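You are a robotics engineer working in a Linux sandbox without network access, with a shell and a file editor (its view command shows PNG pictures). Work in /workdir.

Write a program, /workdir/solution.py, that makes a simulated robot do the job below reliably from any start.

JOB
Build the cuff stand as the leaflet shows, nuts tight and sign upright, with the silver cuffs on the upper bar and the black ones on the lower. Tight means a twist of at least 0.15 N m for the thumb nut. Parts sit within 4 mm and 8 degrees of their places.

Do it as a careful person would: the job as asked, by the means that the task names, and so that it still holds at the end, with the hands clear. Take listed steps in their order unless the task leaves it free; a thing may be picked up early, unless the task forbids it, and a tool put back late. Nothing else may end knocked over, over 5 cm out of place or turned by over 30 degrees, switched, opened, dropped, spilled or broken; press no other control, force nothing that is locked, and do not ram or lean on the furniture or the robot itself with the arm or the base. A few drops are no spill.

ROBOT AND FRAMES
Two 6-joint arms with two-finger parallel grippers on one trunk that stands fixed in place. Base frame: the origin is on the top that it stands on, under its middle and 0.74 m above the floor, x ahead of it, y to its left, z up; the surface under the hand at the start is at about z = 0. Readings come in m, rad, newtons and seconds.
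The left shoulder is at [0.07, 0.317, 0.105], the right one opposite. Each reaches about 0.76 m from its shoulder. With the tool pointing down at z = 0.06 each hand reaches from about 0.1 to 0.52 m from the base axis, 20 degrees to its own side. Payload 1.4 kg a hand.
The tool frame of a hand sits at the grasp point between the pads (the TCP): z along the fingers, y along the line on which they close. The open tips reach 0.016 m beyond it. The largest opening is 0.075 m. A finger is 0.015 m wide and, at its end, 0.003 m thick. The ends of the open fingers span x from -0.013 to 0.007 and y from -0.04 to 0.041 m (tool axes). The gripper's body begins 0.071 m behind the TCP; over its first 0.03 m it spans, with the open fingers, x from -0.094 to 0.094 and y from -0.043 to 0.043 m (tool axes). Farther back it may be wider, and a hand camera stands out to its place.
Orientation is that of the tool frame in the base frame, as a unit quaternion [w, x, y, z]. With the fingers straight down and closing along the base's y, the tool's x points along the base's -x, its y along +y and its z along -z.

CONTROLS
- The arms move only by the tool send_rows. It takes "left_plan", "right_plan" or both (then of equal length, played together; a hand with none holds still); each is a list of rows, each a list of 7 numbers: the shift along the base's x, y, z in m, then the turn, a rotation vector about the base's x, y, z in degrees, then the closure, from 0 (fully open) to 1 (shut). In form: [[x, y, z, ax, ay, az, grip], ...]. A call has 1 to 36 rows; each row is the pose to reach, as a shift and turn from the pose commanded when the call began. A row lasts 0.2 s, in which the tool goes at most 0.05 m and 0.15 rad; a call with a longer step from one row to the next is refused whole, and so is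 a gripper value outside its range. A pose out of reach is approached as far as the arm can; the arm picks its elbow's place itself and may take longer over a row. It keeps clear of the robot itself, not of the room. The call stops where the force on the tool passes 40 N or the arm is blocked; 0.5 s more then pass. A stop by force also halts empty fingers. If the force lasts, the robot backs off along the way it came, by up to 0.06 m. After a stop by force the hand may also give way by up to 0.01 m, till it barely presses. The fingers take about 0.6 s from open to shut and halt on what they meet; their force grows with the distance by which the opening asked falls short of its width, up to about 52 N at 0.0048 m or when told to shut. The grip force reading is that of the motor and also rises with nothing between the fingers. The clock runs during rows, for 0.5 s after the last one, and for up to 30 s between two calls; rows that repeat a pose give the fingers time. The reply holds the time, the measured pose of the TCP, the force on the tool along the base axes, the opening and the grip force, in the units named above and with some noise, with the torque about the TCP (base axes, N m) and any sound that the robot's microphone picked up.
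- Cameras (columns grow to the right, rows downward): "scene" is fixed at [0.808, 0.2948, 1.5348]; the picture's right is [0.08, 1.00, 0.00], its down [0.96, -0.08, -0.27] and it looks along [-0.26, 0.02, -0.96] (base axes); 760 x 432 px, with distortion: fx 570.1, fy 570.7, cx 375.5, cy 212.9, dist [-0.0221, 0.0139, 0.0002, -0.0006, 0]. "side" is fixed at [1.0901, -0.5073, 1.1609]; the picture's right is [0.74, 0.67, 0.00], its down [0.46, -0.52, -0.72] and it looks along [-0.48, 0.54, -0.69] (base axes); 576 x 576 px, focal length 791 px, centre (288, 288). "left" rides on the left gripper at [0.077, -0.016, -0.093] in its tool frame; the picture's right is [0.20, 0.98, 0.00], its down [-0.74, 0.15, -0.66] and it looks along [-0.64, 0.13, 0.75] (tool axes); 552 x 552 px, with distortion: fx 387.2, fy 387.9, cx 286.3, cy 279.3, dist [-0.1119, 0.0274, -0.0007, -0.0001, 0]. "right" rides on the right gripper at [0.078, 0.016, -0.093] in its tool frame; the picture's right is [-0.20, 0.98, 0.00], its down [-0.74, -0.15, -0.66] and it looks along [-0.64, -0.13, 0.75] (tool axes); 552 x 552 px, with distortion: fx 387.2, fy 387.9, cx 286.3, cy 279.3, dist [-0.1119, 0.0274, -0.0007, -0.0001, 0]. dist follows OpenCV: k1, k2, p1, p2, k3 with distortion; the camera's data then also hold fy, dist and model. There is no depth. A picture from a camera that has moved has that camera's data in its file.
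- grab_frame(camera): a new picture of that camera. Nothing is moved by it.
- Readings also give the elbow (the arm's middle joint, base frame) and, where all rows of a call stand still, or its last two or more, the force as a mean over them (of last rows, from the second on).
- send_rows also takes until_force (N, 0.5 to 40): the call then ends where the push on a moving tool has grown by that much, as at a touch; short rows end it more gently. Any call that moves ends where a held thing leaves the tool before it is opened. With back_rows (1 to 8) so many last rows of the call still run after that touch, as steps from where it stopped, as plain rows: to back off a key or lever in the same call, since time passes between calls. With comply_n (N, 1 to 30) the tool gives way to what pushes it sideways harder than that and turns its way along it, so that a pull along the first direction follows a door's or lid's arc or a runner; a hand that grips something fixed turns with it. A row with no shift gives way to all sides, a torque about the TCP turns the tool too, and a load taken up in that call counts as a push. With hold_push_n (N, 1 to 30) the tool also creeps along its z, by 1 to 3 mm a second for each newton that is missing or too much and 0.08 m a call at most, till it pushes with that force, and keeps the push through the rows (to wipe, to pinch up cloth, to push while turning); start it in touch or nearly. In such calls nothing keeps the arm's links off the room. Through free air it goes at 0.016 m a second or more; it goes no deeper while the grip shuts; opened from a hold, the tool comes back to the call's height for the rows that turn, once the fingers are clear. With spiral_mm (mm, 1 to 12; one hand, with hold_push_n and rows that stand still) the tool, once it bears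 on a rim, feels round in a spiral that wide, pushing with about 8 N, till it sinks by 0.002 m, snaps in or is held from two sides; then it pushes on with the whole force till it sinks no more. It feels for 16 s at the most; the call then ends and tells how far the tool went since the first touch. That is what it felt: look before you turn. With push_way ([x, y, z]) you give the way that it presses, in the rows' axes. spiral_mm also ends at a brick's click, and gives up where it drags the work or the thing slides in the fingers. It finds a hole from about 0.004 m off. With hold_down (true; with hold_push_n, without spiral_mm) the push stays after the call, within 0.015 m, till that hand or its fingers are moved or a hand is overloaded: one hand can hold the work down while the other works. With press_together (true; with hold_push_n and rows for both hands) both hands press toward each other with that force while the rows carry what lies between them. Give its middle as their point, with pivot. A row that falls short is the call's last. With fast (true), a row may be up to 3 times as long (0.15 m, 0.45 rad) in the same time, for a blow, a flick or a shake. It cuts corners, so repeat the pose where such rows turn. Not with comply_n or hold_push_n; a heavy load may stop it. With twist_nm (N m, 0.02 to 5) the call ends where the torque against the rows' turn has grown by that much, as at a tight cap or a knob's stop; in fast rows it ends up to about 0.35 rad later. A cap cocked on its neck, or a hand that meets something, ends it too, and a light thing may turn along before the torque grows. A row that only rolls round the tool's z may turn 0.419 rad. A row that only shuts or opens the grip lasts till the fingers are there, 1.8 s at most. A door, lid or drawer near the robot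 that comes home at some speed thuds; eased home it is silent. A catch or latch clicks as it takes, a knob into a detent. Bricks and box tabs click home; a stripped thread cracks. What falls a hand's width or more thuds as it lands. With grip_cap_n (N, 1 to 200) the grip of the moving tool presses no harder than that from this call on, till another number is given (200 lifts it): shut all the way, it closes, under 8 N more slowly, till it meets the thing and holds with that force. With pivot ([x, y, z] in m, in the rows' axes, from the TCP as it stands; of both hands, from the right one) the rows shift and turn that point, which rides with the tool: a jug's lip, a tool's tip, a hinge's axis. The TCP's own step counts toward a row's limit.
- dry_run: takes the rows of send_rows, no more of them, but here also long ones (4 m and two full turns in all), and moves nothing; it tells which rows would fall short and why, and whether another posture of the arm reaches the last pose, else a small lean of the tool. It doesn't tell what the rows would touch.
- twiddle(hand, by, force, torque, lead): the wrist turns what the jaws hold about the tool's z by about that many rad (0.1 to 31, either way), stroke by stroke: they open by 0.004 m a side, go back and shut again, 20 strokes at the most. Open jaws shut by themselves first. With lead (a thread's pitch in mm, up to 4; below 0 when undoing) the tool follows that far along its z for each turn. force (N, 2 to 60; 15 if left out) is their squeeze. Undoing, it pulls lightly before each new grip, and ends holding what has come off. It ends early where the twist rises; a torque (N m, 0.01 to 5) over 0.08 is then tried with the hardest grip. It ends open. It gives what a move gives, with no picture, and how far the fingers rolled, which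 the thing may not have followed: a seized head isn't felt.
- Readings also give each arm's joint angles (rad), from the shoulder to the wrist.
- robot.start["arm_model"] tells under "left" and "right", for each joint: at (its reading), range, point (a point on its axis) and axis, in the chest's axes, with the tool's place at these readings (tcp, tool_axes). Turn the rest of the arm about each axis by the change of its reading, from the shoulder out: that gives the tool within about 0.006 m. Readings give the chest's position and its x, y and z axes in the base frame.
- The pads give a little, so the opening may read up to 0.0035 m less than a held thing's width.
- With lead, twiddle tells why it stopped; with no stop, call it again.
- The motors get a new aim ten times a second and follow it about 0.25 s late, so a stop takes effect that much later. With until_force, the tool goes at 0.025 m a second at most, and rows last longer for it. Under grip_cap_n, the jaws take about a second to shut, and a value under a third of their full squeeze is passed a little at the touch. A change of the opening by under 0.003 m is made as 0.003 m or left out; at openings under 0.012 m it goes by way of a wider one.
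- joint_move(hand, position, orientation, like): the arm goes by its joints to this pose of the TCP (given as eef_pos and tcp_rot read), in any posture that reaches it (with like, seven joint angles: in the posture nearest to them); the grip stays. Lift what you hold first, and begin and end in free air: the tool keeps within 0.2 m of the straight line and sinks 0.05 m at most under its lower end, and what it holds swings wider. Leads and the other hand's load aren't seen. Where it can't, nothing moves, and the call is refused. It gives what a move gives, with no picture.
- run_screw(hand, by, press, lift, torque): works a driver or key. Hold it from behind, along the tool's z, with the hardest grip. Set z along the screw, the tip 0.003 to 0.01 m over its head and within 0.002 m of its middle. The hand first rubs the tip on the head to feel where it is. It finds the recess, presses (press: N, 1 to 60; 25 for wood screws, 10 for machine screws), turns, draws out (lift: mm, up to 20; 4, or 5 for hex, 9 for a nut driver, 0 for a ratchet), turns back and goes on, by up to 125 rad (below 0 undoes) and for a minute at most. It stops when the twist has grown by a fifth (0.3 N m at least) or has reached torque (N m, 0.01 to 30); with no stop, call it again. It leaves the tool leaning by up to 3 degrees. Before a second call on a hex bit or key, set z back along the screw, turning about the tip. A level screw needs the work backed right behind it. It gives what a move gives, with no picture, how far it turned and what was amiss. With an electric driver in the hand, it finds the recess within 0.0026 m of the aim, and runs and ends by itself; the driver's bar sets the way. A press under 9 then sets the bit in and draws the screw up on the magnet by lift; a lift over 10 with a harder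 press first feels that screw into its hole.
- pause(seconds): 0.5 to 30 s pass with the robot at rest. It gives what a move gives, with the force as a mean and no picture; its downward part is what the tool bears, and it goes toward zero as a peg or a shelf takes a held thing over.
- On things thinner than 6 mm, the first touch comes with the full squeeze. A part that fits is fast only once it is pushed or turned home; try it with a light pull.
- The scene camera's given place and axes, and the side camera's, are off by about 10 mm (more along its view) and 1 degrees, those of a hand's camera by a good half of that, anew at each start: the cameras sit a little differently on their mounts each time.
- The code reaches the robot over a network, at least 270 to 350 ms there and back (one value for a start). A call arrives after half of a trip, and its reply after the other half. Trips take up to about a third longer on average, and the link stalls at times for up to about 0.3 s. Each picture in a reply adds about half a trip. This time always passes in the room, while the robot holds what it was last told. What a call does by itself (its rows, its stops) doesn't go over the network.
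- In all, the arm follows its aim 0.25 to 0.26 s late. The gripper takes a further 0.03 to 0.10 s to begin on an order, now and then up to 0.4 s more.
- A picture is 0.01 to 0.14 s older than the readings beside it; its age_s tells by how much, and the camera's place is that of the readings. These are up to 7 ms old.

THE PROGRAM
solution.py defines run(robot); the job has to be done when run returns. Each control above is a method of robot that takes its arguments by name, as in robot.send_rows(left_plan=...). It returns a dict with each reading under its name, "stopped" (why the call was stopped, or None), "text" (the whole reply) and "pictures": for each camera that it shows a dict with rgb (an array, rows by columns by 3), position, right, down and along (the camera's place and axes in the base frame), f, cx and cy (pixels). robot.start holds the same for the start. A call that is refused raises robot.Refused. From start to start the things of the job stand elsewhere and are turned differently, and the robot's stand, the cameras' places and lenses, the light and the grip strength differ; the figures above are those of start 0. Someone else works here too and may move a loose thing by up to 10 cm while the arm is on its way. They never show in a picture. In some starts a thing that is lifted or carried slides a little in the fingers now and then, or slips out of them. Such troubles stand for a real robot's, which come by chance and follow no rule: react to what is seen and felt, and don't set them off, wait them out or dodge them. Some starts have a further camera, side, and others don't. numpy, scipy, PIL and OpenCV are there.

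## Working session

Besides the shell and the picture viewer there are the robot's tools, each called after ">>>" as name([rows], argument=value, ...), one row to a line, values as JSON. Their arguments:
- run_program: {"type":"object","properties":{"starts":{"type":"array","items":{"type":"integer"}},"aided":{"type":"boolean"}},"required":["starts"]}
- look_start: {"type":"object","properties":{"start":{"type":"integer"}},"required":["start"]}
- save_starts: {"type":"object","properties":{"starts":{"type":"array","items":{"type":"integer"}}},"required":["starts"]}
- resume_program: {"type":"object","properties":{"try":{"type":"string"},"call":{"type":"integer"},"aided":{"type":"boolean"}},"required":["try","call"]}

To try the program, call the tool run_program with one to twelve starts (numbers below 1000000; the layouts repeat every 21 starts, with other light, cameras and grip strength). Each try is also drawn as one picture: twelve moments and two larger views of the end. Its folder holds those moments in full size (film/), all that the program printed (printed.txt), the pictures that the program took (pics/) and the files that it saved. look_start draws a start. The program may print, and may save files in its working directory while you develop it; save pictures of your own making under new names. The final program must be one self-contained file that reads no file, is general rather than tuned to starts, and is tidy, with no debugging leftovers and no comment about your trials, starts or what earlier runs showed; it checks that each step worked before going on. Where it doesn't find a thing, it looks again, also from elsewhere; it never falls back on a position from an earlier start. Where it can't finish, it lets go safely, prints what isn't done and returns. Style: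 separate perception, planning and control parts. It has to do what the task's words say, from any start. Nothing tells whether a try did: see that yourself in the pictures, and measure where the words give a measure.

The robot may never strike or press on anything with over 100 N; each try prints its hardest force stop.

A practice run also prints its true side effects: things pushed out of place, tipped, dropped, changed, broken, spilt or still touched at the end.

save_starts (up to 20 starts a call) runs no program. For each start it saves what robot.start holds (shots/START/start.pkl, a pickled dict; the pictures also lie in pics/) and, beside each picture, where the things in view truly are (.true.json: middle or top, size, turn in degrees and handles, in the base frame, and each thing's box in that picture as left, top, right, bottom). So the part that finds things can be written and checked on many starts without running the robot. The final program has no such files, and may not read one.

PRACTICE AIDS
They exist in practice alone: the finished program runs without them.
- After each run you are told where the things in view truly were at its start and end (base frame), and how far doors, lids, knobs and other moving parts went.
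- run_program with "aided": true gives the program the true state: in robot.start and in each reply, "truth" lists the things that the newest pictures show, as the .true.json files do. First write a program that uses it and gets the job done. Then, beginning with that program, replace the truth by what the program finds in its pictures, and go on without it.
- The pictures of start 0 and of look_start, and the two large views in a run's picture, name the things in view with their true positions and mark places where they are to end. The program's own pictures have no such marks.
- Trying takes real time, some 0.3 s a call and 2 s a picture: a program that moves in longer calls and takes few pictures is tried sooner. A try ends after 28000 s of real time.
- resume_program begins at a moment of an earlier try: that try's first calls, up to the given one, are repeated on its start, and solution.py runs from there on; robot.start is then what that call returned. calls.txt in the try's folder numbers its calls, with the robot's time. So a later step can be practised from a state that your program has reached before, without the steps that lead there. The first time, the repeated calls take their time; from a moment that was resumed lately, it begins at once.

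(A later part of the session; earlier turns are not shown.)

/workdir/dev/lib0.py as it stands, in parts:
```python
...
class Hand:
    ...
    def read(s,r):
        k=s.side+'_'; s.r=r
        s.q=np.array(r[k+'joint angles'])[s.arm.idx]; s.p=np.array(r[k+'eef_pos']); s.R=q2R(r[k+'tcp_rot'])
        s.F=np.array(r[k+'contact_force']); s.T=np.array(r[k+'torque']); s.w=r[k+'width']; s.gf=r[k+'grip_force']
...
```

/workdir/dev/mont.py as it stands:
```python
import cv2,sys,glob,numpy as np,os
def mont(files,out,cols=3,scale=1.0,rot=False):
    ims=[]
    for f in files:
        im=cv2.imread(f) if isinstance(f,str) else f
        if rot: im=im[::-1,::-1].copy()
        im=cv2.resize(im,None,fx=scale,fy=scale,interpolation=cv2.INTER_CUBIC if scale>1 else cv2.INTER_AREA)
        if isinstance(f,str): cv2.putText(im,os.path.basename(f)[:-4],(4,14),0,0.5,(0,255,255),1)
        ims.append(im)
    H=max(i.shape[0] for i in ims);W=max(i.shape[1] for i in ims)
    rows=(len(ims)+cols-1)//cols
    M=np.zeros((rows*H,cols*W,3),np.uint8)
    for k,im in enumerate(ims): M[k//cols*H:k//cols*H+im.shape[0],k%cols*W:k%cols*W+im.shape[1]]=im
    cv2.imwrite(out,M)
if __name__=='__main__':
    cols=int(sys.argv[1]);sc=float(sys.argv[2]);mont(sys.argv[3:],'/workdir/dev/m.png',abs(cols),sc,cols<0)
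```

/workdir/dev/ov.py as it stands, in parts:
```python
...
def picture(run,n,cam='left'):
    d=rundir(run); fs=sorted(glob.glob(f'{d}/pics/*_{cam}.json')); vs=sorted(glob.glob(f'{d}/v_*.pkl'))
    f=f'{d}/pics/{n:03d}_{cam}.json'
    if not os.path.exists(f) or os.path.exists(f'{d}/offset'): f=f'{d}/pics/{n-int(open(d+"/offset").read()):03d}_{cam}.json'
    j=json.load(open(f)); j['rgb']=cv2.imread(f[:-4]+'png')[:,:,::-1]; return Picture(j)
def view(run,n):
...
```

>>> run_program(starts=[13], aided=true)

```text
start 13: the program ran to its end; ended at 2 s after 1 calls; force stops 0; side effects: none; picture: runs/017_start13/film.png
truly, at the start (base frame, m): stand base middle [0.348, 0.412, 0.022], turned 91.0 degrees; short post middle [0.361, 0.64, 0.019], turned -73.0 degrees; velvet bar middle [0.336, 0.086, 0.032], turned 90.0 degrees; black polish cuff middle [0.524, 0.191, 0.04], turned -94.0 degrees; black polish cuff middle [0.535, 0.094, 0.04], turned -34.0 degrees; tall post middle [0.29, 0.682, 0.019], turned -15.0 degrees; velvet bar middle [0.396, 0.142, 0.032], turned 91.0 degrees; silver cuff middle [0.423, 0.725, 0.04], turned 158.0 degrees; silver cuff middle [0.473, 0.822, 0.04], turned 37.0 degrees; cream sign middle [0.502, 0.483, 0.037], turned 91.0 degrees; thumb nut middle [0.557, 0.272, 0.015], turned 175.0 degrees; thumb nut middle [0.462, 0.282, 0.015], turned 133.0 degrees; boxed cuff middle [0.285, -0.295, 0.034], turned 180.0 degrees; green work board middle [0.408, 0.412, 0.005], turned 91.0 degrees; boxed cuff middle [0.285, -0.39, 0.034], turned 180.0 degrees; sign holder middle [0.502, 0.483, 0.016], turned 91.0 degrees
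truly, at the end (base frame, m): stand base middle [0.348, 0.412, 0.022], turned 91.0 degrees; short post middle [0.361, 0.64, 0.019], turned -73.0 degrees; velvet bar middle [0.336, 0.086, 0.032], turned 90.0 degrees; black polish cuff middle [0.524, 0.191, 0.04], turned -94.0 degrees; black polish cuff middle [0.535, 0.094, 0.04], turned -34.0 degrees; tall post middle [0.29, 0.682, 0.019], turned -15.0 degrees; velvet bar middle [0.396, 0.142, 0.032], turned 91.0 degrees; silver cuff middle [0.423, 0.725, 0.04], turned 158.0 degrees; silver cuff middle [0.473, 0.822, 0.04], turned 37.0 degrees; cream sign middle [0.502, 0.483, 0.037], turned 91.0 degrees; thumb nut middle [0.557, 0.272, 0.015], turned 175.0 degrees; thumb nut middle [0.462, 0.282, 0.015], turned 133.0 degrees; boxed cuff middle [0.285, -0.295, 0.034], turned 180.0 degrees; boxed cuff middle [0.285, -0.39, 0.034], turned 180.0 degrees; green work board middle [0.408, 0.412, 0.005], turned 91.0 degrees; sign holder middle [0.502, 0.483, 0.016], turned 91.0 degrees
==== STEP survey
     > 4 rows t 1.6 trail [ 2.6 -0.5 -7.1] [ 0.1 -1.1  3.  -3.1  0.   0.1] F [-5.8, 0.6, -4.1] T [-0.03, -0.2, 0.0] w 0.0749 0.1 left hand out of reach, approached as far as the arm can: row 4 (row 4: joint 4 at its end (1 is at the shoulder); short by 0.007 m and 0.0 rad)
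Traceback (most recent call last):
  File "/workdir/dev/x3.py", line 4, in run
    try: steps(job,robot,[('survey',job.survey),('base',job.place_base)]+[(s.name,lambda s=s:job.fit(s)) for s in LEAFLET[:5]])
         ~~~~~^^^^^^^^^^^^^^^^^^^^^^^^^^^^^^^^^^^^^^^^^^^^^^^^^^^^^^^^^^^^^^^^^^^^^^^^^^^^^^^^^^^^^^^^^^^^^^^^^^^^^^^^^^^^^^^^^
  File "/workdir/dev/drv.py", line 56, in steps
    print('==== STEP',name,flush=True); f(); job.done.append(name); save(job,robot,name)
                                        ~^^
  File "/workdir/src/i_job.py", line 16, in survey
    hand.line(shift(max(0.3 - T[0, 3], 0), 0, 0.16 - T[2, 3]) @ T, pace=0.6)
    ~~~~~~~~~^^^^^^^^^^^^^^^^^^^^^^^^^^^^^^^^^^^^^^^^^^^^^^^^^^^^^^^^^^^^^^^
  File "/workdir/src/g_control.py", line 92, in line
    return self.play(self.paced([self.target, *self.belief.readings_for(postures)], pace), opening, **stops)
           ~~~~~~~~~^^^^^^^^^^^^^^^^^^^^^^^^^^^^^^^^^^^^^^^^^^^^^^^^^^^^^^^^^^^^^^^^^^^^^^^^^^^^^^^^^^^^^^^^
  File "/workdir/src/g_control.py", line 65, in play
    raise Trouble(f"the arm was stopped ({reply['stopped'] or 'out of reach'})")
a_geometry.Trouble: the arm was stopped (out of reach)
```

```bash
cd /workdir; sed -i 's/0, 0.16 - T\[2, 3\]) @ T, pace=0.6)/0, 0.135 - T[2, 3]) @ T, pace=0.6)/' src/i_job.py
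```

```text
(no output)
```

>>> run_program(starts=[13], aided=true)

```text
start 13: the program ran to its end; ended at 250 s after 126 calls; force stops 0; side effects: cs short post is still touched; picture: runs/018_start13/film.png
truly, at the start (base frame, m): stand base middle [0.348, 0.412, 0.022], turned 91.0 degrees; short post middle [0.361, 0.64, 0.019], turned -73.0 degrees; velvet bar middle [0.336, 0.086, 0.032], turned 90.0 degrees; black polish cuff middle [0.524, 0.191, 0.04], turned -94.0 degrees; black polish cuff middle [0.535, 0.094, 0.04], turned -34.0 degrees; tall post middle [0.29, 0.682, 0.019], turned -15.0 degrees; velvet bar middle [0.396, 0.142, 0.032], turned 91.0 degrees; silver cuff middle [0.423, 0.725, 0.04], turned 158.0 degrees; silver cuff middle [0.473, 0.822, 0.04], turned 37.0 degrees; cream sign middle [0.502, 0.483, 0.037], turned 91.0 degrees; thumb nut middle [0.557, 0.272, 0.015], turned 175.0 degrees; thumb nut middle [0.462, 0.282, 0.015], turned 133.0 degrees; boxed cuff middle [0.285, -0.295, 0.034], turned 180.0 degrees; green work board middle [0.408, 0.412, 0.005], turned 91.0 degrees; boxed cuff middle [0.285, -0.39, 0.034], turned 180.0 degrees; sign holder middle [0.502, 0.483, 0.016], turned 91.0 degrees
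truly, at the end (base frame, m): stand base middle [0.352, 0.392, 0.022], turned -22.0 degrees; short post middle [0.347, 0.376, 0.109], turned 66.0 degrees; velvet bar middle [0.336, 0.086, 0.032], turned 90.0 degrees; black polish cuff middle [0.524, 0.191, 0.04], turned -94.0 degrees; black polish cuff middle [0.535, 0.094, 0.04], turned -34.0 degrees; tall post middle [0.29, 0.682, 0.019], turned -11.0 degrees; velvet bar middle [0.396, 0.142, 0.032], turned 91.0 degrees; silver cuff middle [0.423, 0.725, 0.04], turned 158.0 degrees; silver cuff middle [0.473, 0.822, 0.04], turned 37.0 degrees; cream sign middle [0.329, 0.334, 0.048], turned -22.0 degrees; thumb nut middle [0.557, 0.272, 0.015], turned 175.0 degrees; thumb nut middle [0.462, 0.282, 0.015], turned 133.0 degrees; green work board middle [0.408, 0.412, 0.005], turned 91.0 degrees; boxed cuff middle [0.285, -0.295, 0.034], turned 180.0 degrees; boxed cuff middle [0.285, -0.39, 0.034], turned 180.0 degrees; sign holder middle [0.502, 0.483, 0.016], turned 90.0 degrees
0.   0.2 -0.1 -0.  -0.  -0. ] sd [0.1 0.2 0.1 0.1 0.  0.1]
near [ 0.75 -0.85 -0.16]
     > 5 rows t 240.3 trail [2.2 2.5 6.9] [ 0.3 -0.5 -0.1 -0.8  1.8 -0.6] F [-4.8, 0.6, 8.7] T [-0.25, 0.21, -0.09] w 0.0194 45.2
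entered [1.63 5.34 6.42]
     > 3 rows t 241.9 trail [ 1.7 -0.4 -0.4] [ 0.1 -0.1  0.3 -1.   0.  -0.3] F [-0.4, 0.5, -2.7] T [0.04, -0.04, 0.02] w 0.0192 45.4
    PIC 122
      see base True share 0.95 n 104 off [ 0.2 -0.1 -0.2 -0.1 -0.  -0. ] sd [0.8 0.5 0.5 0.1 0.2 0.1]
      see short True share 0.75 n 123 off [-0.8 -0.5  0.6 -0.4  0.7  1.1] sd [0.5 0.6 0.5 1.2 0.7 0.8]
      see base True share 0.96 n 103 off [-0.  0. -0. -0. -0. -0.] sd [0.1 0.2 0.1 0.1 0.  0.1]
     > 3 rows t 244.9 trail [-0.2 -0.4  0. ] [ 0.  -0.4  0.3 -0.4 -0.2 -0.3] F [4.0, -3.1, 1.8] T [0.08, 0.04, 0.05] w 0.0192 45.1
    PIC 124
      see base True share 0.96 n 105 off [-0.1  0.   0.  -0.   0.  -0. ] sd [0.7 0.5 0.4 0.1 0.2 0.1]
      see short True share 0.73 n 132 off [-0.2 -0.3 -0.  -0.7 -0.   1.3] sd [0.5 0.6 0.5 1.3 0.7 0.9]
      see base True share 0.95 n 105 off [ 0.  0.  0. -0.  0. -0.] sd [0.1 0.2 0.1 0.1 0.  0.1]
near [-0.32 -1.12 -0.02]
     > 5 rows t 247.9 trail [2.8 1.9 6.4] [ 0.1 -0.2 -0.5 -0.4  1.2 -0.3] F [-3.7, -0.3, 9.7] T [-0.27, 0.34, -0.07] w 0.0192 45.5
entered [2.47 4.27 6.13]
     > 3 rows t 249.4 trail [ 2.3  1.1 -0.6] [-0.3  0.1  0.3 -1.2  0.  -0.5] F [0.9, -0.5, -2.8] T [0.06, -0.08, 0.05] w 0.0192 45.6
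Traceback (most recent call last):
  File "/workdir/dev/x3.py", line 4, in run
    try: steps(job,robot,[('survey',job.survey),('base',job.place_base)]+[(s.name,lambda s=s:job.fit(s)) for s in LEAFLET[:5]])
         ~~~~~^^^^^^^^^^^^^^^^^^^^^^^^^^^^^^^^^^^^^^^^^^^^^^^^^^^^^^^^^^^^^^^^^^^^^^^^^^^^^^^^^^^^^^^^^^^^^^^^^^^^^^^^^^^^^^^^^
  File "/workdir/dev/drv.py", line 56, in steps
    print('==== STEP',name,flush=True); f(); job.done.append(name); save(job,robot,name)
                                        ~^^
  File "/workdir/dev/x3.py", line 4, in <lambda>
    try: steps(job,robot,[('survey',job.survey),('base',job.place_base)]+[(s.name,lambda s=s:job.fit(s)) for s in LEAFLET[:5]])
                                                                                             ~~~~~~~^^^
  File "/workdir/src/i_job.py", line 60, in fit
    self.insert(seat, way)
    ~~~~~~~~~~~^^^^^^^^^^^
  File "/workdir/src/h_skills.py", line 158, in insert
    raise Trouble(f'the {self.held.name} does not go in')
a_geometry.Trouble: the short does not go in
```

```bash
cd /workdir; cut -c1-170 runs/018_start13/printed.txt | grep -v "see fingers\|see base True" | head -175
```

```text
==== STEP survey
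     > 3 rows t 1.4 trail [-0.7 -0.3  0.4] [ 0.  -0.4  0.4 -0.3  0.   0. ] F [-6.0, 0.5, -3.4] T [-0.03, -0.06, 0.02] w 0.0749 0.1
     > 5 rows t 3.3 trail [-0.4 -1.3  0.5] [ 0.1  0.  -0.1  0.3 -0.1  0.4] F [4.1, 1.8, 0.8] T [0.03, 0.04, 0.03] w 0.0749 0.0
    PIC 3
     > 8 rows t 7.1 trail [-1.  -1.2 -0.3] [ 0.   0.2 -0.2  0.5 -0.2  0.3] F [5.2, 2.1, 2.6] T [-0.05, 0.03, 0.08] w 0.0749 0.0
    PIC 5
     > 9 rows t 11.1 trail [-1.6  0.6  0.2] [-0.  -0.1  0.1  0.2  0.2 -0.4] F [-6.2, -3.5, -2.4] T [0.03, 0.04, -0.04] w 0.0749 0.2
    PIC 7
      see sign True share 0.90 n 135 off [ 1.9  0.8 -1.8  0.4  0.2 -0.6] sd [5.3 4.5 1.3 0.4 0.6 2.4]
     > 4 rows t 14.3 trail [0.1 2.6 1.7] [-0.3  0.1 -0.6  0.2  0.1  0.1] F [1.5, 0.8, 1.5] T [-0.01, -0.01, 0.03] w 0.0749 0.1
    PIC 9
      see holder True share 0.90 n 92 off [-0.7 -0.2 -0.1  0.1 -0.  -0.8] sd [3.9 3.8 1.  0.3 0.4 2.2]
     > 8 rows t 18.0 trail [ 2.3 -1.9  0.2] [ 0.3 -0.3  0.4 -0.3 -0.3  0.2] F [-3.1, -4.4, -3.3] T [0.04, -0.04, 0.0] w 0.0749 0.0
    PIC 11
      see short True share 0.81 n 349 off [ 1.8  1.3  1.  -0.1 -0.1  0.3] sd [4.2 1.9 3.9 0.5 2.2 0.4]
      see silver False share 0.56 n 180 off [-1.3 -6.8 -0.  -0.1 -0.2 -0.8] sd [4.1 3.5 1.1 0.3 0.4 2.1]
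      see silver True share 0.65 n 165 off [ 7.4  3.   3.9  0.3 -0.5  0.9] sd [3.9 4.6 1.5 0.4 0.3 2.1]
     > 4 rows t 21.9 trail [ 2.  -1.  -2.2] [ 0.3  0.2  0.1 -0.1  0.2  0.1] F [3.5, 6.5, 2.2] T [-0.05, 0.03, -0.06] w 0.0749 0.1
    PIC 13
      see tall True share 0.91 n 314 off [ 0.5  0.6  0.1  0.  -0.4  0.5] sd [3.8 1.  3.7 0.4 2.1 0.4]
     > 6 rows t 25.4 trail [-2.2 -1.2 -4.3] [-0.2 -0.1  1.  -0.3 -0.1  0.4] F [-0.1, 1.3, -2.7] T [-0.03, 0.02, 0.09] w 0.0749 0.0
    PIC 15
      see silver True share 0.61 n 184 off [-0.9 -0.4  1.  -0.2 -0.1 -3.6] sd [3.6 3.4 1.1 0.3 0.4 2.1]
     > 15 rows t 30.6 trail [0.1 1.2 0.3] [-0.3  0.2 -0.4  0.3 -0.3 -0.6] F [-0.1, 0.6, -0.2] T [-0.05, -0.08, -0.05] w 0.0749 0.0
    PIC 17
      see nut True share 0.87 n 98 off [-0.8  2.1  1.   0.1  0.1 -0.3] sd [3.4 3.6 0.8 0.3 0.3 2. ]
     > 14 rows t 35.8 trail [-0.4 -1.   0.9] [ 0.1 -0.2  0.   0.1  0.   0.6] F [-7.1, 1.3, -3.0] T [-0.08, -0.02, 0.01] w 0.0749 0.0
    PIC 19
      see nut True share 0.90 n 102 off [ 2.8  0.4 -1.8 -0.  -0.5  0.1] sd [3.6 3.8 1.3 0.4 0.4 2. ]
     > 8 rows t 39.5 trail [1.3 0.5 2.2] [ 0.1  0.3 -0.9  0.5  0.5  0.2] F [-8.2, 2.4, -4.6] T [0.04, -0.05, 0.05] w 0.0749 0.0
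    PIC 21
      see black True share 0.62 n 180 off [-0.5  0.3 -2.2 -0.2  0.2  0.4] sd [3.6 3.7 1.1 0.3 0.4 2. ]
      see black True share 0.61 n 180 off [ 0.6 -0.6  1.6 -0.2 -0.  -0.2] sd [3.5 3.6 0.7 0.3 0.3 2. ]
     > 6 rows t 43.5 trail [ 2.2 -1.5 -0.8] [ 0.2  0.5 -0.5 -0.1  0.5  0.6] F [6.2, -4.0, 2.4] T [0.03, -0.04, 0.02] w 0.0749 0.0
    PIC 23
      see bar True share 0.80 n 408 off [-0.1 -1.1 -3.5  0.3 -0.  -0. ] sd [3.4 3.5 0.7 0.3 0.3 2. ]
     > 5 rows t 46.6 trail [-0.4  0.5 -0.7] [-0.1  0.   0.1  0.1 -0.2 -0.4] F [5.3, -5.5, 2.5] T [0.03, 0.11, -0.05] w 0.0749 0.0
    PIC 25
      see bar True share 0.73 n 454 off [-0.2 -2.6 -2.4  0.3  0.1  0.7] sd [3.5 3.5 0.8 0.3 0.3 2. ]
     > 1 rows t 49.0 trail [-0.7  0.6 -0.9] [-0.1  0.1  0.1  0.1 -0.3 -0.4] F [3.3, -3.5, 0.6] T [-0.01, 0.05, -0.03] w 0.0749 0.0
== CHECKPOINT survey call 26 t 49.0
==== STEP base
     > 18 rows t 68.8 trail [ 0.8 -0.3  0.4] [-0.2  0.2 -0.4  0.2 -0.5 -0.6] F [4.1, 0.1, 1.6] T [-0.08, 0.06, -0.01] w 0.0691 0.0
    PIC 28
     > 4 rows t 71.5 trail [ 0.  -0.5  1.8] [-0.1 -0.3 -0.2  0.3 -0.4 -0.5] F [-0.4, 0.5, 3.0] T [-0.07, 0.07, -0.03] w 0.0691 0.1
     > 2 rows t 72.9 trail [ 0.6  0.4 -0.9] [-0.2  0.2 -0.1 -0.2 -0.3 -0.4] F [0.5, -0.9, 1.2] T [-0.07, 0.06, 0.0] w 0.0691 0.0
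     > 2 rows t 74.2 trail [ 0.8  0.4 -1.1] [ 0.2  0.5 -0.1 -0.1  0.4  0.4] F [-2.5, 1.1, 0.9] T [-0.06, -0.03, -0.04] w 0.0691 0.0
     > 2 rows t 75.5 trail [ 0.5  0.5 -0.4] [ 0.1  0.3 -0.2  0.1  0.4  0.4] F [2.7, 0.3, -0.3] T [0.02, -0.01, 0.04] w 0.0691 0.1
    PIC 33
     > 3 rows t 78.0 trail [-1.5 -0.3  2. ] [ 0.2 -0.3 -0.1  0.8  0.4  0.5] F [2.2, -0.8, 4.2] T [-0.02, -0.01, -0.08] w 0.0691 0.0
sunk 0.006030722017515325
     > 2 rows t 79.5 trail [-0.4  0.3  1.9] [ 0.2 -0.3  0.   0.3  0.5  0.4] F [7.0, -1.7, 7.3] T [-0.21, 0.95, 0.46] w 0.059 51.2
     > 3 rows t 81.1 trail [-3.8 -3.3 -2.6] [ 0.2 -0.   0.4  0.7 -0.7  0.4] F [5.0, 0.5, -9.6] T [-0.04, 0.01, -0.01] w 0.059 50.7
     > 30 rows t 88.0 trail [-6.8  2.2 -3.3] [ 0.1 -0.3  0.4  0.9  2.2  0.2] F [-1.2, -0.3, -9.8] T [0.22, -0.06, -0.02] w 0.059 50.7
     > 3 rows t 89.5 trail [-7.3  1.1 -0.6] [-0.1 -0.6  0.1  1.7  1.5  0. ] F [-2.5, 0.6, 1.1] T [-0.15, 0.31, -0.19] w 0.059 51.3
     > 2 rows t 90.8 trail [-5.6  3.2  0.9] [-0.2 -0.7 -0.1  1.4  1.6 -0.3] F [-4.1, 3.1, 10.3] T [-0.36, 0.27, -0.2] w 0.0689 0.0
     > 5 rows t 92.8 trail [-1.6  0.8 -1.7] [ 0.1 -0.2  0.5 -0.3  0.7 -0. ] F [-1.0, -0.1, -4.3] T [0.09, -0.01, 0.03] w 0.0691 0.1
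    PIC 41
     > 1 rows t 95.1 trail [-1.5  0.9 -1.4] [ 0.  -0.3  0.5 -0.3  0.6 -0. ] F [0.2, 0.7, -1.4] T [0.09, -0.01, 0.0] w 0.0691 0.0
== CHECKPOINT base call 42 t 95.1
==== STEP sign
direct 0.3447755039861107
     > 20 rows t 100.2 trail [-0.7 -0.9  0.5] [ 0.1 -0.5  0.7 -0.4 -0.  -0.1] F [-7.5, 0.5, -2.0] T [-0.06, -0.03, -0.04] w 0.0226 0.0
    PIC 44
      see sign True share 0.84 n 155 off [-1.8 -0.3 -0.6  0.1  0.1 -0.2] sd [1.2 1.2 0.7 0.3 0.3 0.4]
     > 4 rows t 103.0 trail [-0.4  0.2  1.8] [ 0.   0.  -0.4  0.5  0.2  0.3] F [-6.5, -2.0, 0.4] T [0.04, 0.02, 0.04] w 0.0226 0.1
     > 2 rows t 104.3 trail [0.3 0.1 0.7] [ 0.1  0.1 -0.3  0.3  0.2  0.4] F [0.4, -0.4, 2.5] T [0.01, 0.04, 0.06] w 0.0226 0.0
     > 4 rows t 106.0 trail [-0.8 -0.5  0.3] [ 0.1 -0.3  0.5 -0.1  0.3  0.4] F [3.8, -0.3, 1.4] T [0.02, 0.04, 0.04] w 0.0226 0.0
     > 2 rows t 108.5 trail [-0.1 -1.1 -0.6] [ 0.1 -0.2  0.5 -0.4 -0.  -0.2] F [0.1, -0.2, 0.7] T [0.0, 0.01, 0.01] w 0.0024 31.0
     > 5 rows t 110.4 trail [1.2 1.  0.7] [-0.1 -0.1  0.  -0.4 -0.  -0.2] F [-8.3, -1.8, -1.9] T [0.0, -0.03, 0.01] w 0.0024 32.1
    PIC 50
      see sign True share 0.93 n 96 off [ 1.8  0.6 -0.7 -0.3  1.1  0.2] sd [2.2 0.7 2.1 1.5 3.1 1.5]
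     > 19 rows t 116.2 trail [-2.4  0.5 -0.4] [-0.1 -0.2  0.1  0.4  0.3  0.5] F [-1.8, -0.8, 0.0] T [0.06, 0.08, 0.05] w 0.0024 30.7
    PIC 52
      see sign True share 0.83 n 102 off [-0.8 -0.2 -2.2  0.1 -0.8 -0.2] sd [0.9 0.6 1.2 0.7 1.1 0.7]
     > 3 rows t 119.0 trail [-1.5 -0.4 -1.1] [-0.3 -0.1  0.3  0.1 -0.6 -0.4] F [-2.4, 0.3, -0.1] T [-0.05, 0.09, -0.03] w 0.0024 30.9
     > 2 rows t 120.3 trail [ 0.6 -1.   0.2] [ 0.2  0.  -0.  -0.1  0.1  0.2] F [-3.4, 0.4, -2.1] T [-0.03, 0.04, -0.05] w 0.0024 31.3
     > 2 rows t 121.6 trail [0.7 0.4 0.7] [-0.  -0.  -0.1 -0.1  0.   0.2] F [1.1, -0.8, 0.1] T [-0.01, 0.03, 0.0] w 0.0024 31.3
     > 2 rows t 122.9 trail [0.6 0.2 0.6] [-0.  -0.1 -0.  -0.2  0.1  0.2] F [3.0, 0.8, 0.9] T [-0.02, 0.05, -0.01] w 0.0024 31.0
    PIC 57
      see sign True share 0.85 n 101 off [ 1.1  0.3 -1.6 -0.1 -0.2  0. ] sd [0.9 0.6 1.2 0.7 1.1 0.7]
near [ 1.12 -0.88  0.06]
     > 5 rows t 126.4 trail [-0.7  0.2  1.1] [-0.  -0.4  0.1  0.2  0.  -0.2] F [-0.7, -0.2, 2.8] T [-0.07, 0.11, 0.01] w 0.0024 31.8
entered [-0.74  0.05  1.02]
     > 3 rows t 127.9 trail [-0.4  0.2  3.5] [ 0.  -0.7 -0.2  0.4  0.1 -0.1] F [-4.1, 0.5, 10.8] T [-0.14, -0.15, -0.02] w 0.0024 30.9
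home [-0.3   0.2   0.37]
    PIC 60
      see sign True share 0.83 n 56 off [ 0.8 -0.1 -1.3 -0.1  0.7 -0.5] sd [0.9 0.6 1.1 0.7 1.1 0.7]
home [ 0.49 -0.    0.52]
     > 2 rows t 130.5 trail [ 0.8 -0.2  2. ] [ 0.2 -0.2 -0.3  0.2  0.2 -0.1] F [-0.4, 1.3, 3.6] T [-0.11, -0.14, -0.09] w 0.0024 31.6
     > 2 rows t 131.8 trail [-0.2 -0.8  0.2] [ 0.2 -0.3  0.3 -0.2  0.2  0.1] F [1.6, 0.8, 1.9] T [-0.01, -0.01, -0.05] w 0.0132 0.1
     > 5 rows t 133.7 trail [ 0.7  0.9 -0.9] [ 0.2  0.3 -0.1 -0.2  0.5  0.2] F [1.7, -1.2, -3.3] T [0.04, -0.05, 0.04] w 0.0132 0.1
    PIC 64
      see sign True share 0.81 n 85 off [ 0.9  0.2 -0.2  0.4 -0.2  0.2] sd [1.5 1.5 1.5 2.  2.  2. ]
fitted [0.18 0.07 0.09 0.34 0.16 0.25]
     > 1 rows t 136.1 trail [ 0.3  0.9 -0.2] [ 0.1  0.2 -0.1 -0.   0.4  0.1] F [1.5, -1.1, -0.7] T [0.02, -0.04, 0.03] w 0.0132 0.0
== CHECKPOINT sign call 65 t 136.1
==== STEP short post
direct inf
detour 2.029924861789759
     > 20 rows t 143.5 trail [ 0.1 -0.7  1.5] [-0.  -0.4  0.3 -0.2 -0.3 -0.2] F [-6.7, -6.8, -2.8] T [0.02, -0.08, -0.06] w 0.0403 0.0
    PIC 67
      see short True share 0.71 n 408 off [-2.7 -0.   1.5  0.2 -0.4  0.3] sd [1.1 0.6 1.1 0.3 0.3 0.3]
     > 4 rows t 146.3 trail [ 1.  -0.9  1.7] [ 0.1 -0.1 -0.2  0.3 -0.3  0.2] F [-4.5, -5.0, -0.2] T [-0.03, -0.07, -0.04] w 0.0403 0.2
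     > 2 rows t 147.7 trail [ 0.  -0.1  1.1] [ 0.   0.1 -0.3  0.4  0.1  0.2] F [-3.0, -3.3, -0.7] T [-0.03, -0.01, -0.01] w 0.0403 0.1
     > 4 rows t 149.3 trail [-0.1 -0.6  1. ] [ 0.1 -0.1 -0.1  0.3  0.1  0.2] F [-0.7, -1.2, 1.8] T [-0.07, 0.0, 0.03] w 0.0403 0.1
     > 2 rows t 151.2 trail [-1.   0.1  0. ] [-0.1 -0.1  0.1  0.   0.1 -0.1] F [-2.6, -2.9, 1.1] T [0.02, 0.03, 0.03] w 0.0192 45.0
     > 5 rows t 153.1 trail [ 0.7  1.3 -2. ] [-0.   0.6 -0.5  0.1  0.1 -0. ] F [4.1, 4.2, -2.1] T [0.03, -0.03, -0.01] w 0.0192 45.0
    PIC 73
      see short True share 0.71 n 218 off [-0.6 -0.5  1.5  0.2  0.6  0. ] sd [0.8 2.1 2.2 3.1 1.5 1.5]
     > 32 rows t 161.4 trail [-0.5 -0.3 -0.2] [ 0.1 -0.1  0.1 -0.1  0.   0.3] F [-0.3, 0.1, 0.6] T [0.08, -0.03, 0.04] w 0.0192 44.7
    PIC 75
      see short True share 0.69 n 216 off [-0.1  0.2  0.1  0.2 -0.1 -0. ] sd [0.5 0.6 0.6 0.8 0.7 0.8]
     > 4 rows t 164.3 trail [0.2 0.8 0.7] [-0.2  0.  -0.2  0.2 -0.  -0.1] F [-0.7, -1.0, 2.3] T [0.09, 0.03, 0.03] w 0.0192 45.2
     > 3 rows t 165.8 trail [ 0.5 -0.   1.2] [ 0.   0.1 -0.4  0.4  0.   0.2] F [0.0, 0.2, 0.4] T [0.07, -0.01, 0.02] w 0.0192 45.9
     > 2 rows t 167.1 trail [ 0.2 -0.7  1.3] [ 0.2  0.1 -0.4  0.4  0.   0.2] F [-1.2, 1.1, 0.8] T [-0.01, 0.01, -0.02] w 0.0302 0.1
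     > 5 rows t 168.9 trail [ 1.2 -1.4  0.6] [ 0.2  0.4 -0.5  0.2 -0.1  0.5] F [0.4, -1.1, -2.3] T [-0.02, -0.05, 0.03] w 0.0302 0.0
    PIC 80
      see short True share 0.71 n 389 off [-1.6  1.7 -1.   0.4  1.6 -0. ] sd [1.4 1.1 1.2 2.  2.  2.1]
direct 1.2217833237151903
     > 19 rows t 175.2 trail [-0.3 -0.4  1.5] [ 0.2 -0.1 -0.1  0.3  0.2  0.4] F [-0.7, 2.2, -0.1] T [0.03, 0.02, 0.05] w 0.0403 0.1
    PIC 82
      see short True share 0.69 n 389 off [-0.2 -1.  -1.6 -0.5  0.   0.4] sd [1.  1.1 1.2 0.4 0.2 0.5]
     > 4 rows t 177.9 trail [-1.5 -1.7 -0.1] [ 0.2  0.2 -0.4  0.4 -0.5  0.7] F [-1.5, 0.3, 2.5] T [0.0, 0.08, 0.07] w 0.0403 0.0
     > 2 rows t 179.2 trail [-0.4  0.7 -1.1] [-0.1  0.   0.2 -0.2 -0.2 -0.1] F [0.6, -3.7, -1.8] T [0.01, 0.06, 0.07] w 0.0403 0.1
     > 4 rows t 180.9 trail [ 0.3 -1.3 -0.5] [ 0.   0.  -0.2 -0.1 -0.3 -0.1] F [-1.1, -0.1, 2.3] T [-0.03, 0.06, 0.06] w 0.0403 0.0
     > 2 rows t 182.8 trail [ 1.1 -1.3 -0.4] [-0.   0.3 -0.4  0.  -0.  -0.2] F [0.9, -2.8, 3.5] T [-0.6, 0.22, 0.04] w 0.0192 45.0
     > 5 rows t 184.7 trail [-0.3  0.4 -0.7] [ 0.  -0.2  0.4 -0.3 -0.  -0.3] F [-0.6, 0.2, -3.5] T [-0.06, -0.07, -0.04] w 0.0192 45.1
    PIC 88
      see short True share 0.68 n 217 off [-0.3  0.3 -1.4 -0.8 -0.3 -0.3] sd [1.2 2.1 2.1 3.1 1.4 1.5]
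     > 31 rows t 193.4 trail [ 2.4 -0.5  2.8] [ 0.2  0.3 -0.7  0.2  0.4  0. ] F [0.0, -0.2, 0.6] T [0.07, -0.03, 0.0] w 0.0192 45.1
    PIC 90
      see short True share 0.73 n 214 off [ 0.1 -0.5  0.1  1.5  0.3  0.2] sd [0.5 0.6 0.5 1.1 0.7 0.9]
     > 3 rows t 196.5 trail [ 0.5 -0.3  1.3] [ 0.4  0.4 -0.4  0.6  0.8  0.6] F [0.0, -0.6, 2.6] T [0.02, 0.04, 0.04] w 0.0192 44.7
     > 2 rows t 197.8 trail [ 0.2 -0.3  0.2] [ 0.1  0.3 -0.3  0.5  0.2  0.5] F [2.5, -2.8, 1.3] T [0.06, 0.02, 0.06] w 0.0192 44.7
    PIC 93
      see short True share 0.77 n 154 off [ 0.1 -0.6  0.   0.2  0.1 -0.1] sd [0.5 0.6 0.5 0.9 0.7 0.9]
near [-0.36 -0.99  0.11]
     > 5 rows t 201.3 trail [1.3 2.1 5.9] [ 0.2 -0.3 -0.5  0.1  1.3 -0.1] F [0.1, -2.9, 10.1] T [-0.27, 0.2, -0.04] w 0.0192 44.6
entered [0.78 3.99 5.67]
     > 3 rows t 202.8 trail [ 0.6  0.3 -1.7] [-0.   0.1  0.4 -0.6  0.1 -0.1] F [0.4, -0.7, -3.5] T [0.08, -0.08, 0.02] w 0.0192 44.5
    PIC 96
      see short True share 0.73 n 153 off [-0.7 -2.1  0.8 -0.1  1.3  0.1] sd [0.5 0.6 0.5 0.9 0.7 0.8]
     > 3 rows t 205.8 trail [ 0.2  0.8 -1.2] [-0.4 -0.1  0.3 -0.6 -0.5 -0.7] F [4.2, -3.9, 1.5] T [0.07, -0.01, 0.03] w 0.0192 44.9
     > 2 rows t 207.1 trail [ 0.5 -0.5 -1.5] [-0.1 -0.1  0.3 -0.6 -0.5 -0.5] F [1.2, 1.5, -0.8] T [0.01, -0.02, 0.0] w 0.0192 45.0
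     > 2 rows t 208.4 trail [-0.2 -1.3 -1.4] [ 0.2  0.1  0.2  0.  -0.2  0.4] F [-0.5, 1.0, -2.2] T [-0.07, 0.04, -0.08] w 0.0192 45.2
     > 2 rows t 209.7 trail [-0.1 -0.8  0.9] [ 0.1 -0.2 -0.   0.2 -0.1  0.4] F [-1.9, 0.8, -3.2] T [-0.04, -0.07, 0.0] w 0.0192 44.9
    PIC 101
      see short True share 0.76 n 150 off [-0.1 -0.7  0.2  0.   0.1  0.4] sd [0.5 0.6 0.5 1.1 0.7 0.9]
near [ 0.11 -1.64  1.3 ]
     > 5 rows t 213.0 trail [-0.5  1.3  6.9] [ 0.1 -0.4 -0.9  1.4  0.9  0.6] F [0.4, -1.3, 7.3] T [-0.15, 0.2, -0.06] w 0.0192 45.0
entered [-0.67  1.89  6.83]
     > 3 rows t 214.5 trail [-0.1  1.4  2.3] [-0.   0.1 -0.4  0.6  0.6  0.5] F [0.9, -0.8, -4.1] T [0.04, -0.11, 0.03] w 0.0192 45.0
    PIC 104
      see short True share 0.75 n 169 off [ 0.  -0.3  0.  -0.2 -0.   0. ] sd [0.5 0.6 0.5 1.1 0.7 0.9]
     > 2 rows t 217.0 trail [-0.7  1.3  3.4] [ 0.  -0.  -0.6  1.   0.6  0.5] F [0.6, -1.9, 1.1] T [0.08, 0.05, 0.05] w 0.0192 44.9
     > 2 rows t 218.3 trail [-0.6  0.8  0.8] [-0.2 -0.1 -0.2  0.3 -0.1 -0. ] F [0.7, -1.8, 1.2] T [0.06, 0.05, 0.01] w 0.0192 44.7
     > 2 rows t 219.6 trail [0.2 0.3 0.4] [-0.1 -0.2  0.1 -0.2 -0.1 -0.4] F [2.9, -2.1, 0.5] T [0.01, 0.03, 0.05] w 0.0192 44.9
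    PIC 108
      see short True share 0.75 n 150 off [ 0.  -0.2 -0.  -0.1 -0.   0.1] sd [0.5 0.6 0.5 1.2 0.7 0.9]
near [-0.29 -0.17  0.35]
     > 5 rows t 223.1 trail [0.7 2.5 6.2] [ 0.1 -0.5 -0.3 -0.   1.3 -0.5] F [-1.8, -1.6, 11.0] T [-0.22, 0.29, -0.02] w 0.0192 45.2
entered [0.04 4.1  5.97]
     > 3 rows t 224.6 trail [ 0.7 -0.4 -1.1] [ 0.3  0.1  0.4 -0.7  0.4 -0.1] F [-0.8, 0.9, -2.7] T [0.1, -0.04, 0.02] w 0.0192 44.9
    PIC 111
      see short True share 0.72 n 155 off [-0.4 -0.9  0.3 -0.3  0.6  0.2] sd [0.5 0.6 0.5 1.2 0.7 0.9]
     > 3 rows t 227.4 trail [ 0.7 -0.3 -0.3] [ 0.2  0.3 -0.  -0.1  0.3  0. ] F [1.1, -2.3, 1.3] T [0.01, 0.04, 0.03] w 0.0192 44.9
    PIC 113
      see short True share 0.73 n 147 off [ 0.1 -0.9 -0.1 -0.7 -0.1 -0. ] sd [0.5 0.6 0.5 1.2 0.7 0.9]
near [ 0.96 -1.19 -0.08]
     > 5 rows t 230.8 trail [1.3 1.7 5.9] [ 0.6 -0.2 -0.3 -0.   2.  -0.1] F [-1.2, -3.7, 10.6] T [-0.26, 0.33, -0.01] w 0.0192 45.4
entered [0.56 4.19 5.71]
     > 3 rows t 232.3 trail [-0.1 -0.6 -0. ] [ 0.5 -0.   0.3 -0.2  0.8 -0. ] F [0.9, 0.3, -3.0] T [0.09, -0.03, 0.02] w 0.0192 44.9
    PIC 116
      see short True share 0.71 n 158 off [-0.4 -0.9  0.4 -0.7  0.4  0.5] sd [0.5 0.6 0.5 1.2 0.7 0.8]
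```

View /workdir/runs/018_start13/film.png

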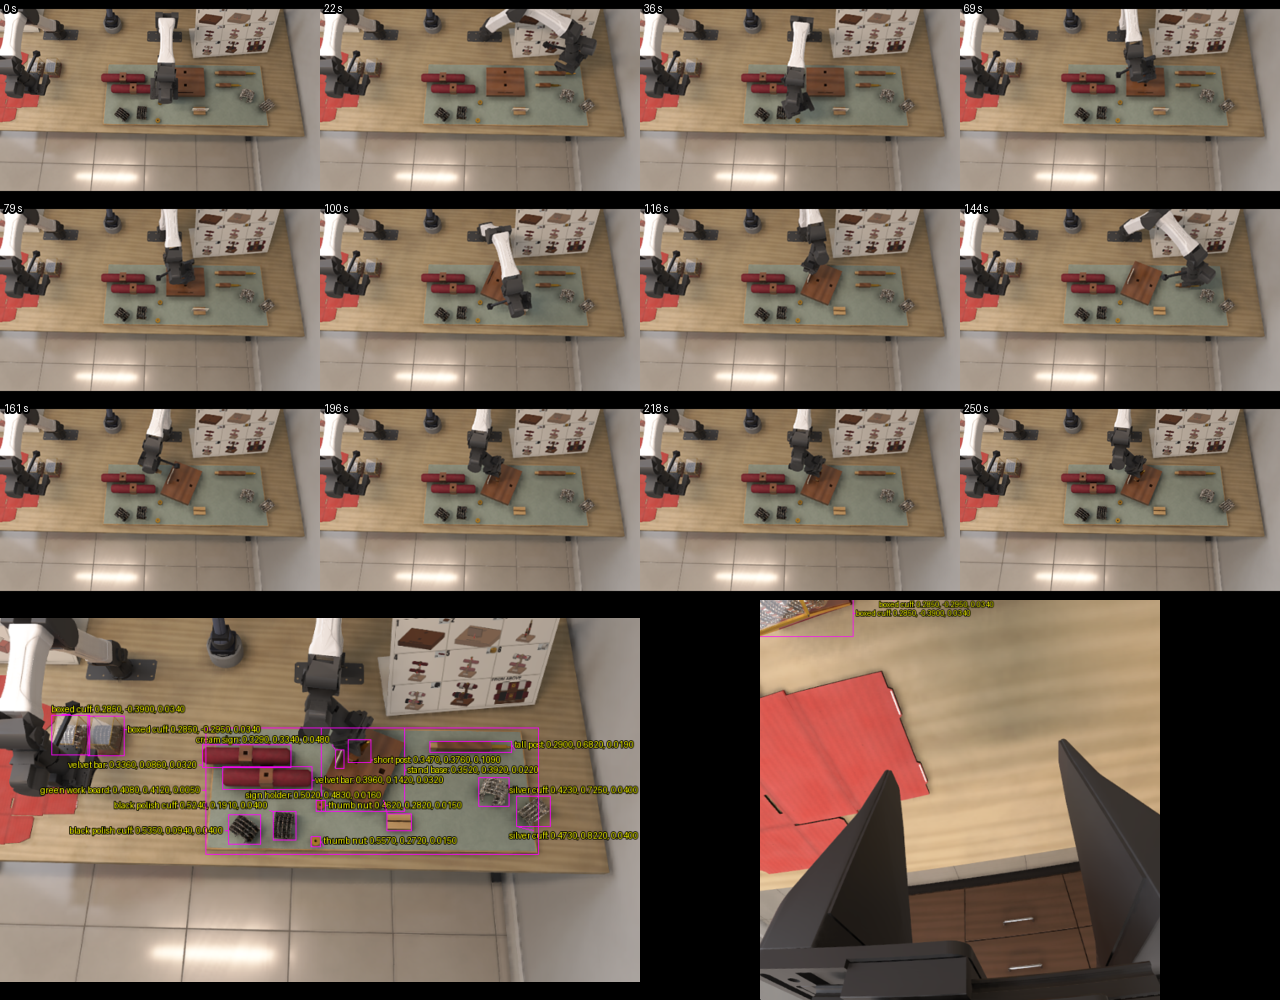

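```bash
cd /workdir; ls runs/018_start13/pics | head -20 | tr '\n' ' '; python3 dev/ov.py 18 2 1.6 90 93 108 111; python3 - <<'E'
import cv2
im=cv2.imread('/workdir/dev/m.png'); print(im.shape)
E
```

```text
000_left.json 000_left.png 000_right.json 000_right.png 000_scene.json 000_scene.png 000_side.json 000_side.png 003_left.json 003_left.png 006_left.json 006_left.png 008_left.json 008_left.png 011_left.json 011_left.png 013_left.json 013_left.png 016_left.json 016_left.png (1242, 1656, 3)Traceback (most recent call last):
  File "/workdir/dev/ov.py", line 18, in <module>
    v=view(run,n); im=draw(picture(run,n),[(KINDS[k].shape,T,v['screens'](i),{True:(0,255,0),False:(0,0,255),None:(255,200,0)}[None if r is None else bool(r)]) for i,(_,k,T,r) in enumerate(v['things']) if k!='board'],sc)
                           ~~~~~~~^^^^^^^
  File "/workdir/dev/ov.py", line 9, in picture
    if not os.path.exists(f) or os.path.exists(f'{d}/offset'): f=f'{d}/pics/{n-int(open(d+"/offset").read()):03d}_{cam}.json'
                                                                                   ~~~~^^^^^^^^^^^^^
FileNotFoundError: [Errno 2] No such file or directory: '/workdir/runs/018_start13/offset'
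```

View /workdir/dev/m.png

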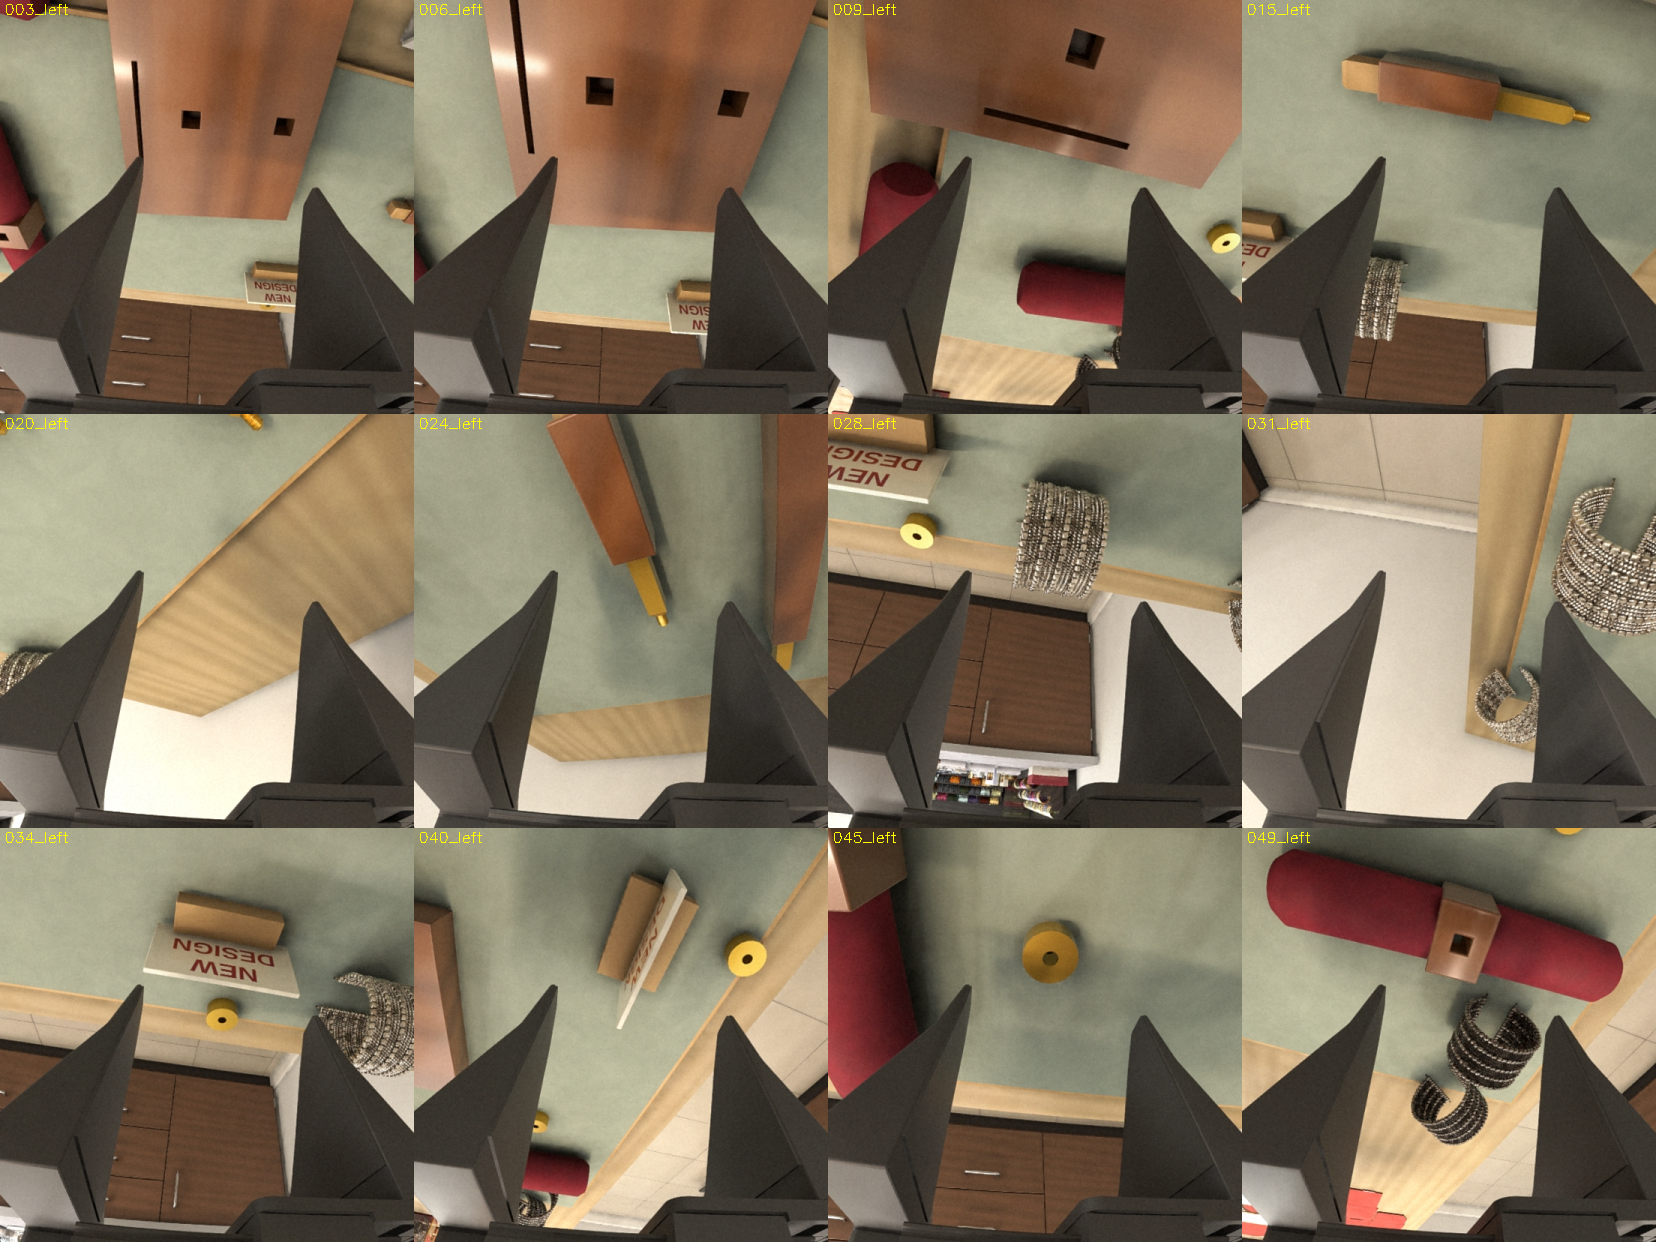

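```bash
cd /workdir; python3 - <<'E'
s=open('dev/ov.py').read()
a=s.index("    f=f'{d}/pics/{n:03d}"); b=s.index("    j=json.load")
s=s[:a]+"    ns=[int(l.split()[1]) for l in open(f'{d}/printed.txt') if l.startswith('    PIC')]; f=fs[len(fs)-len(ns)+ns.index(n)]\n"+s[b:]
open('dev/ov.py','w').write(s)
E
python3 dev/ov.py 18 2 1.5 90 93 108 111
```

```text
(no output)
```

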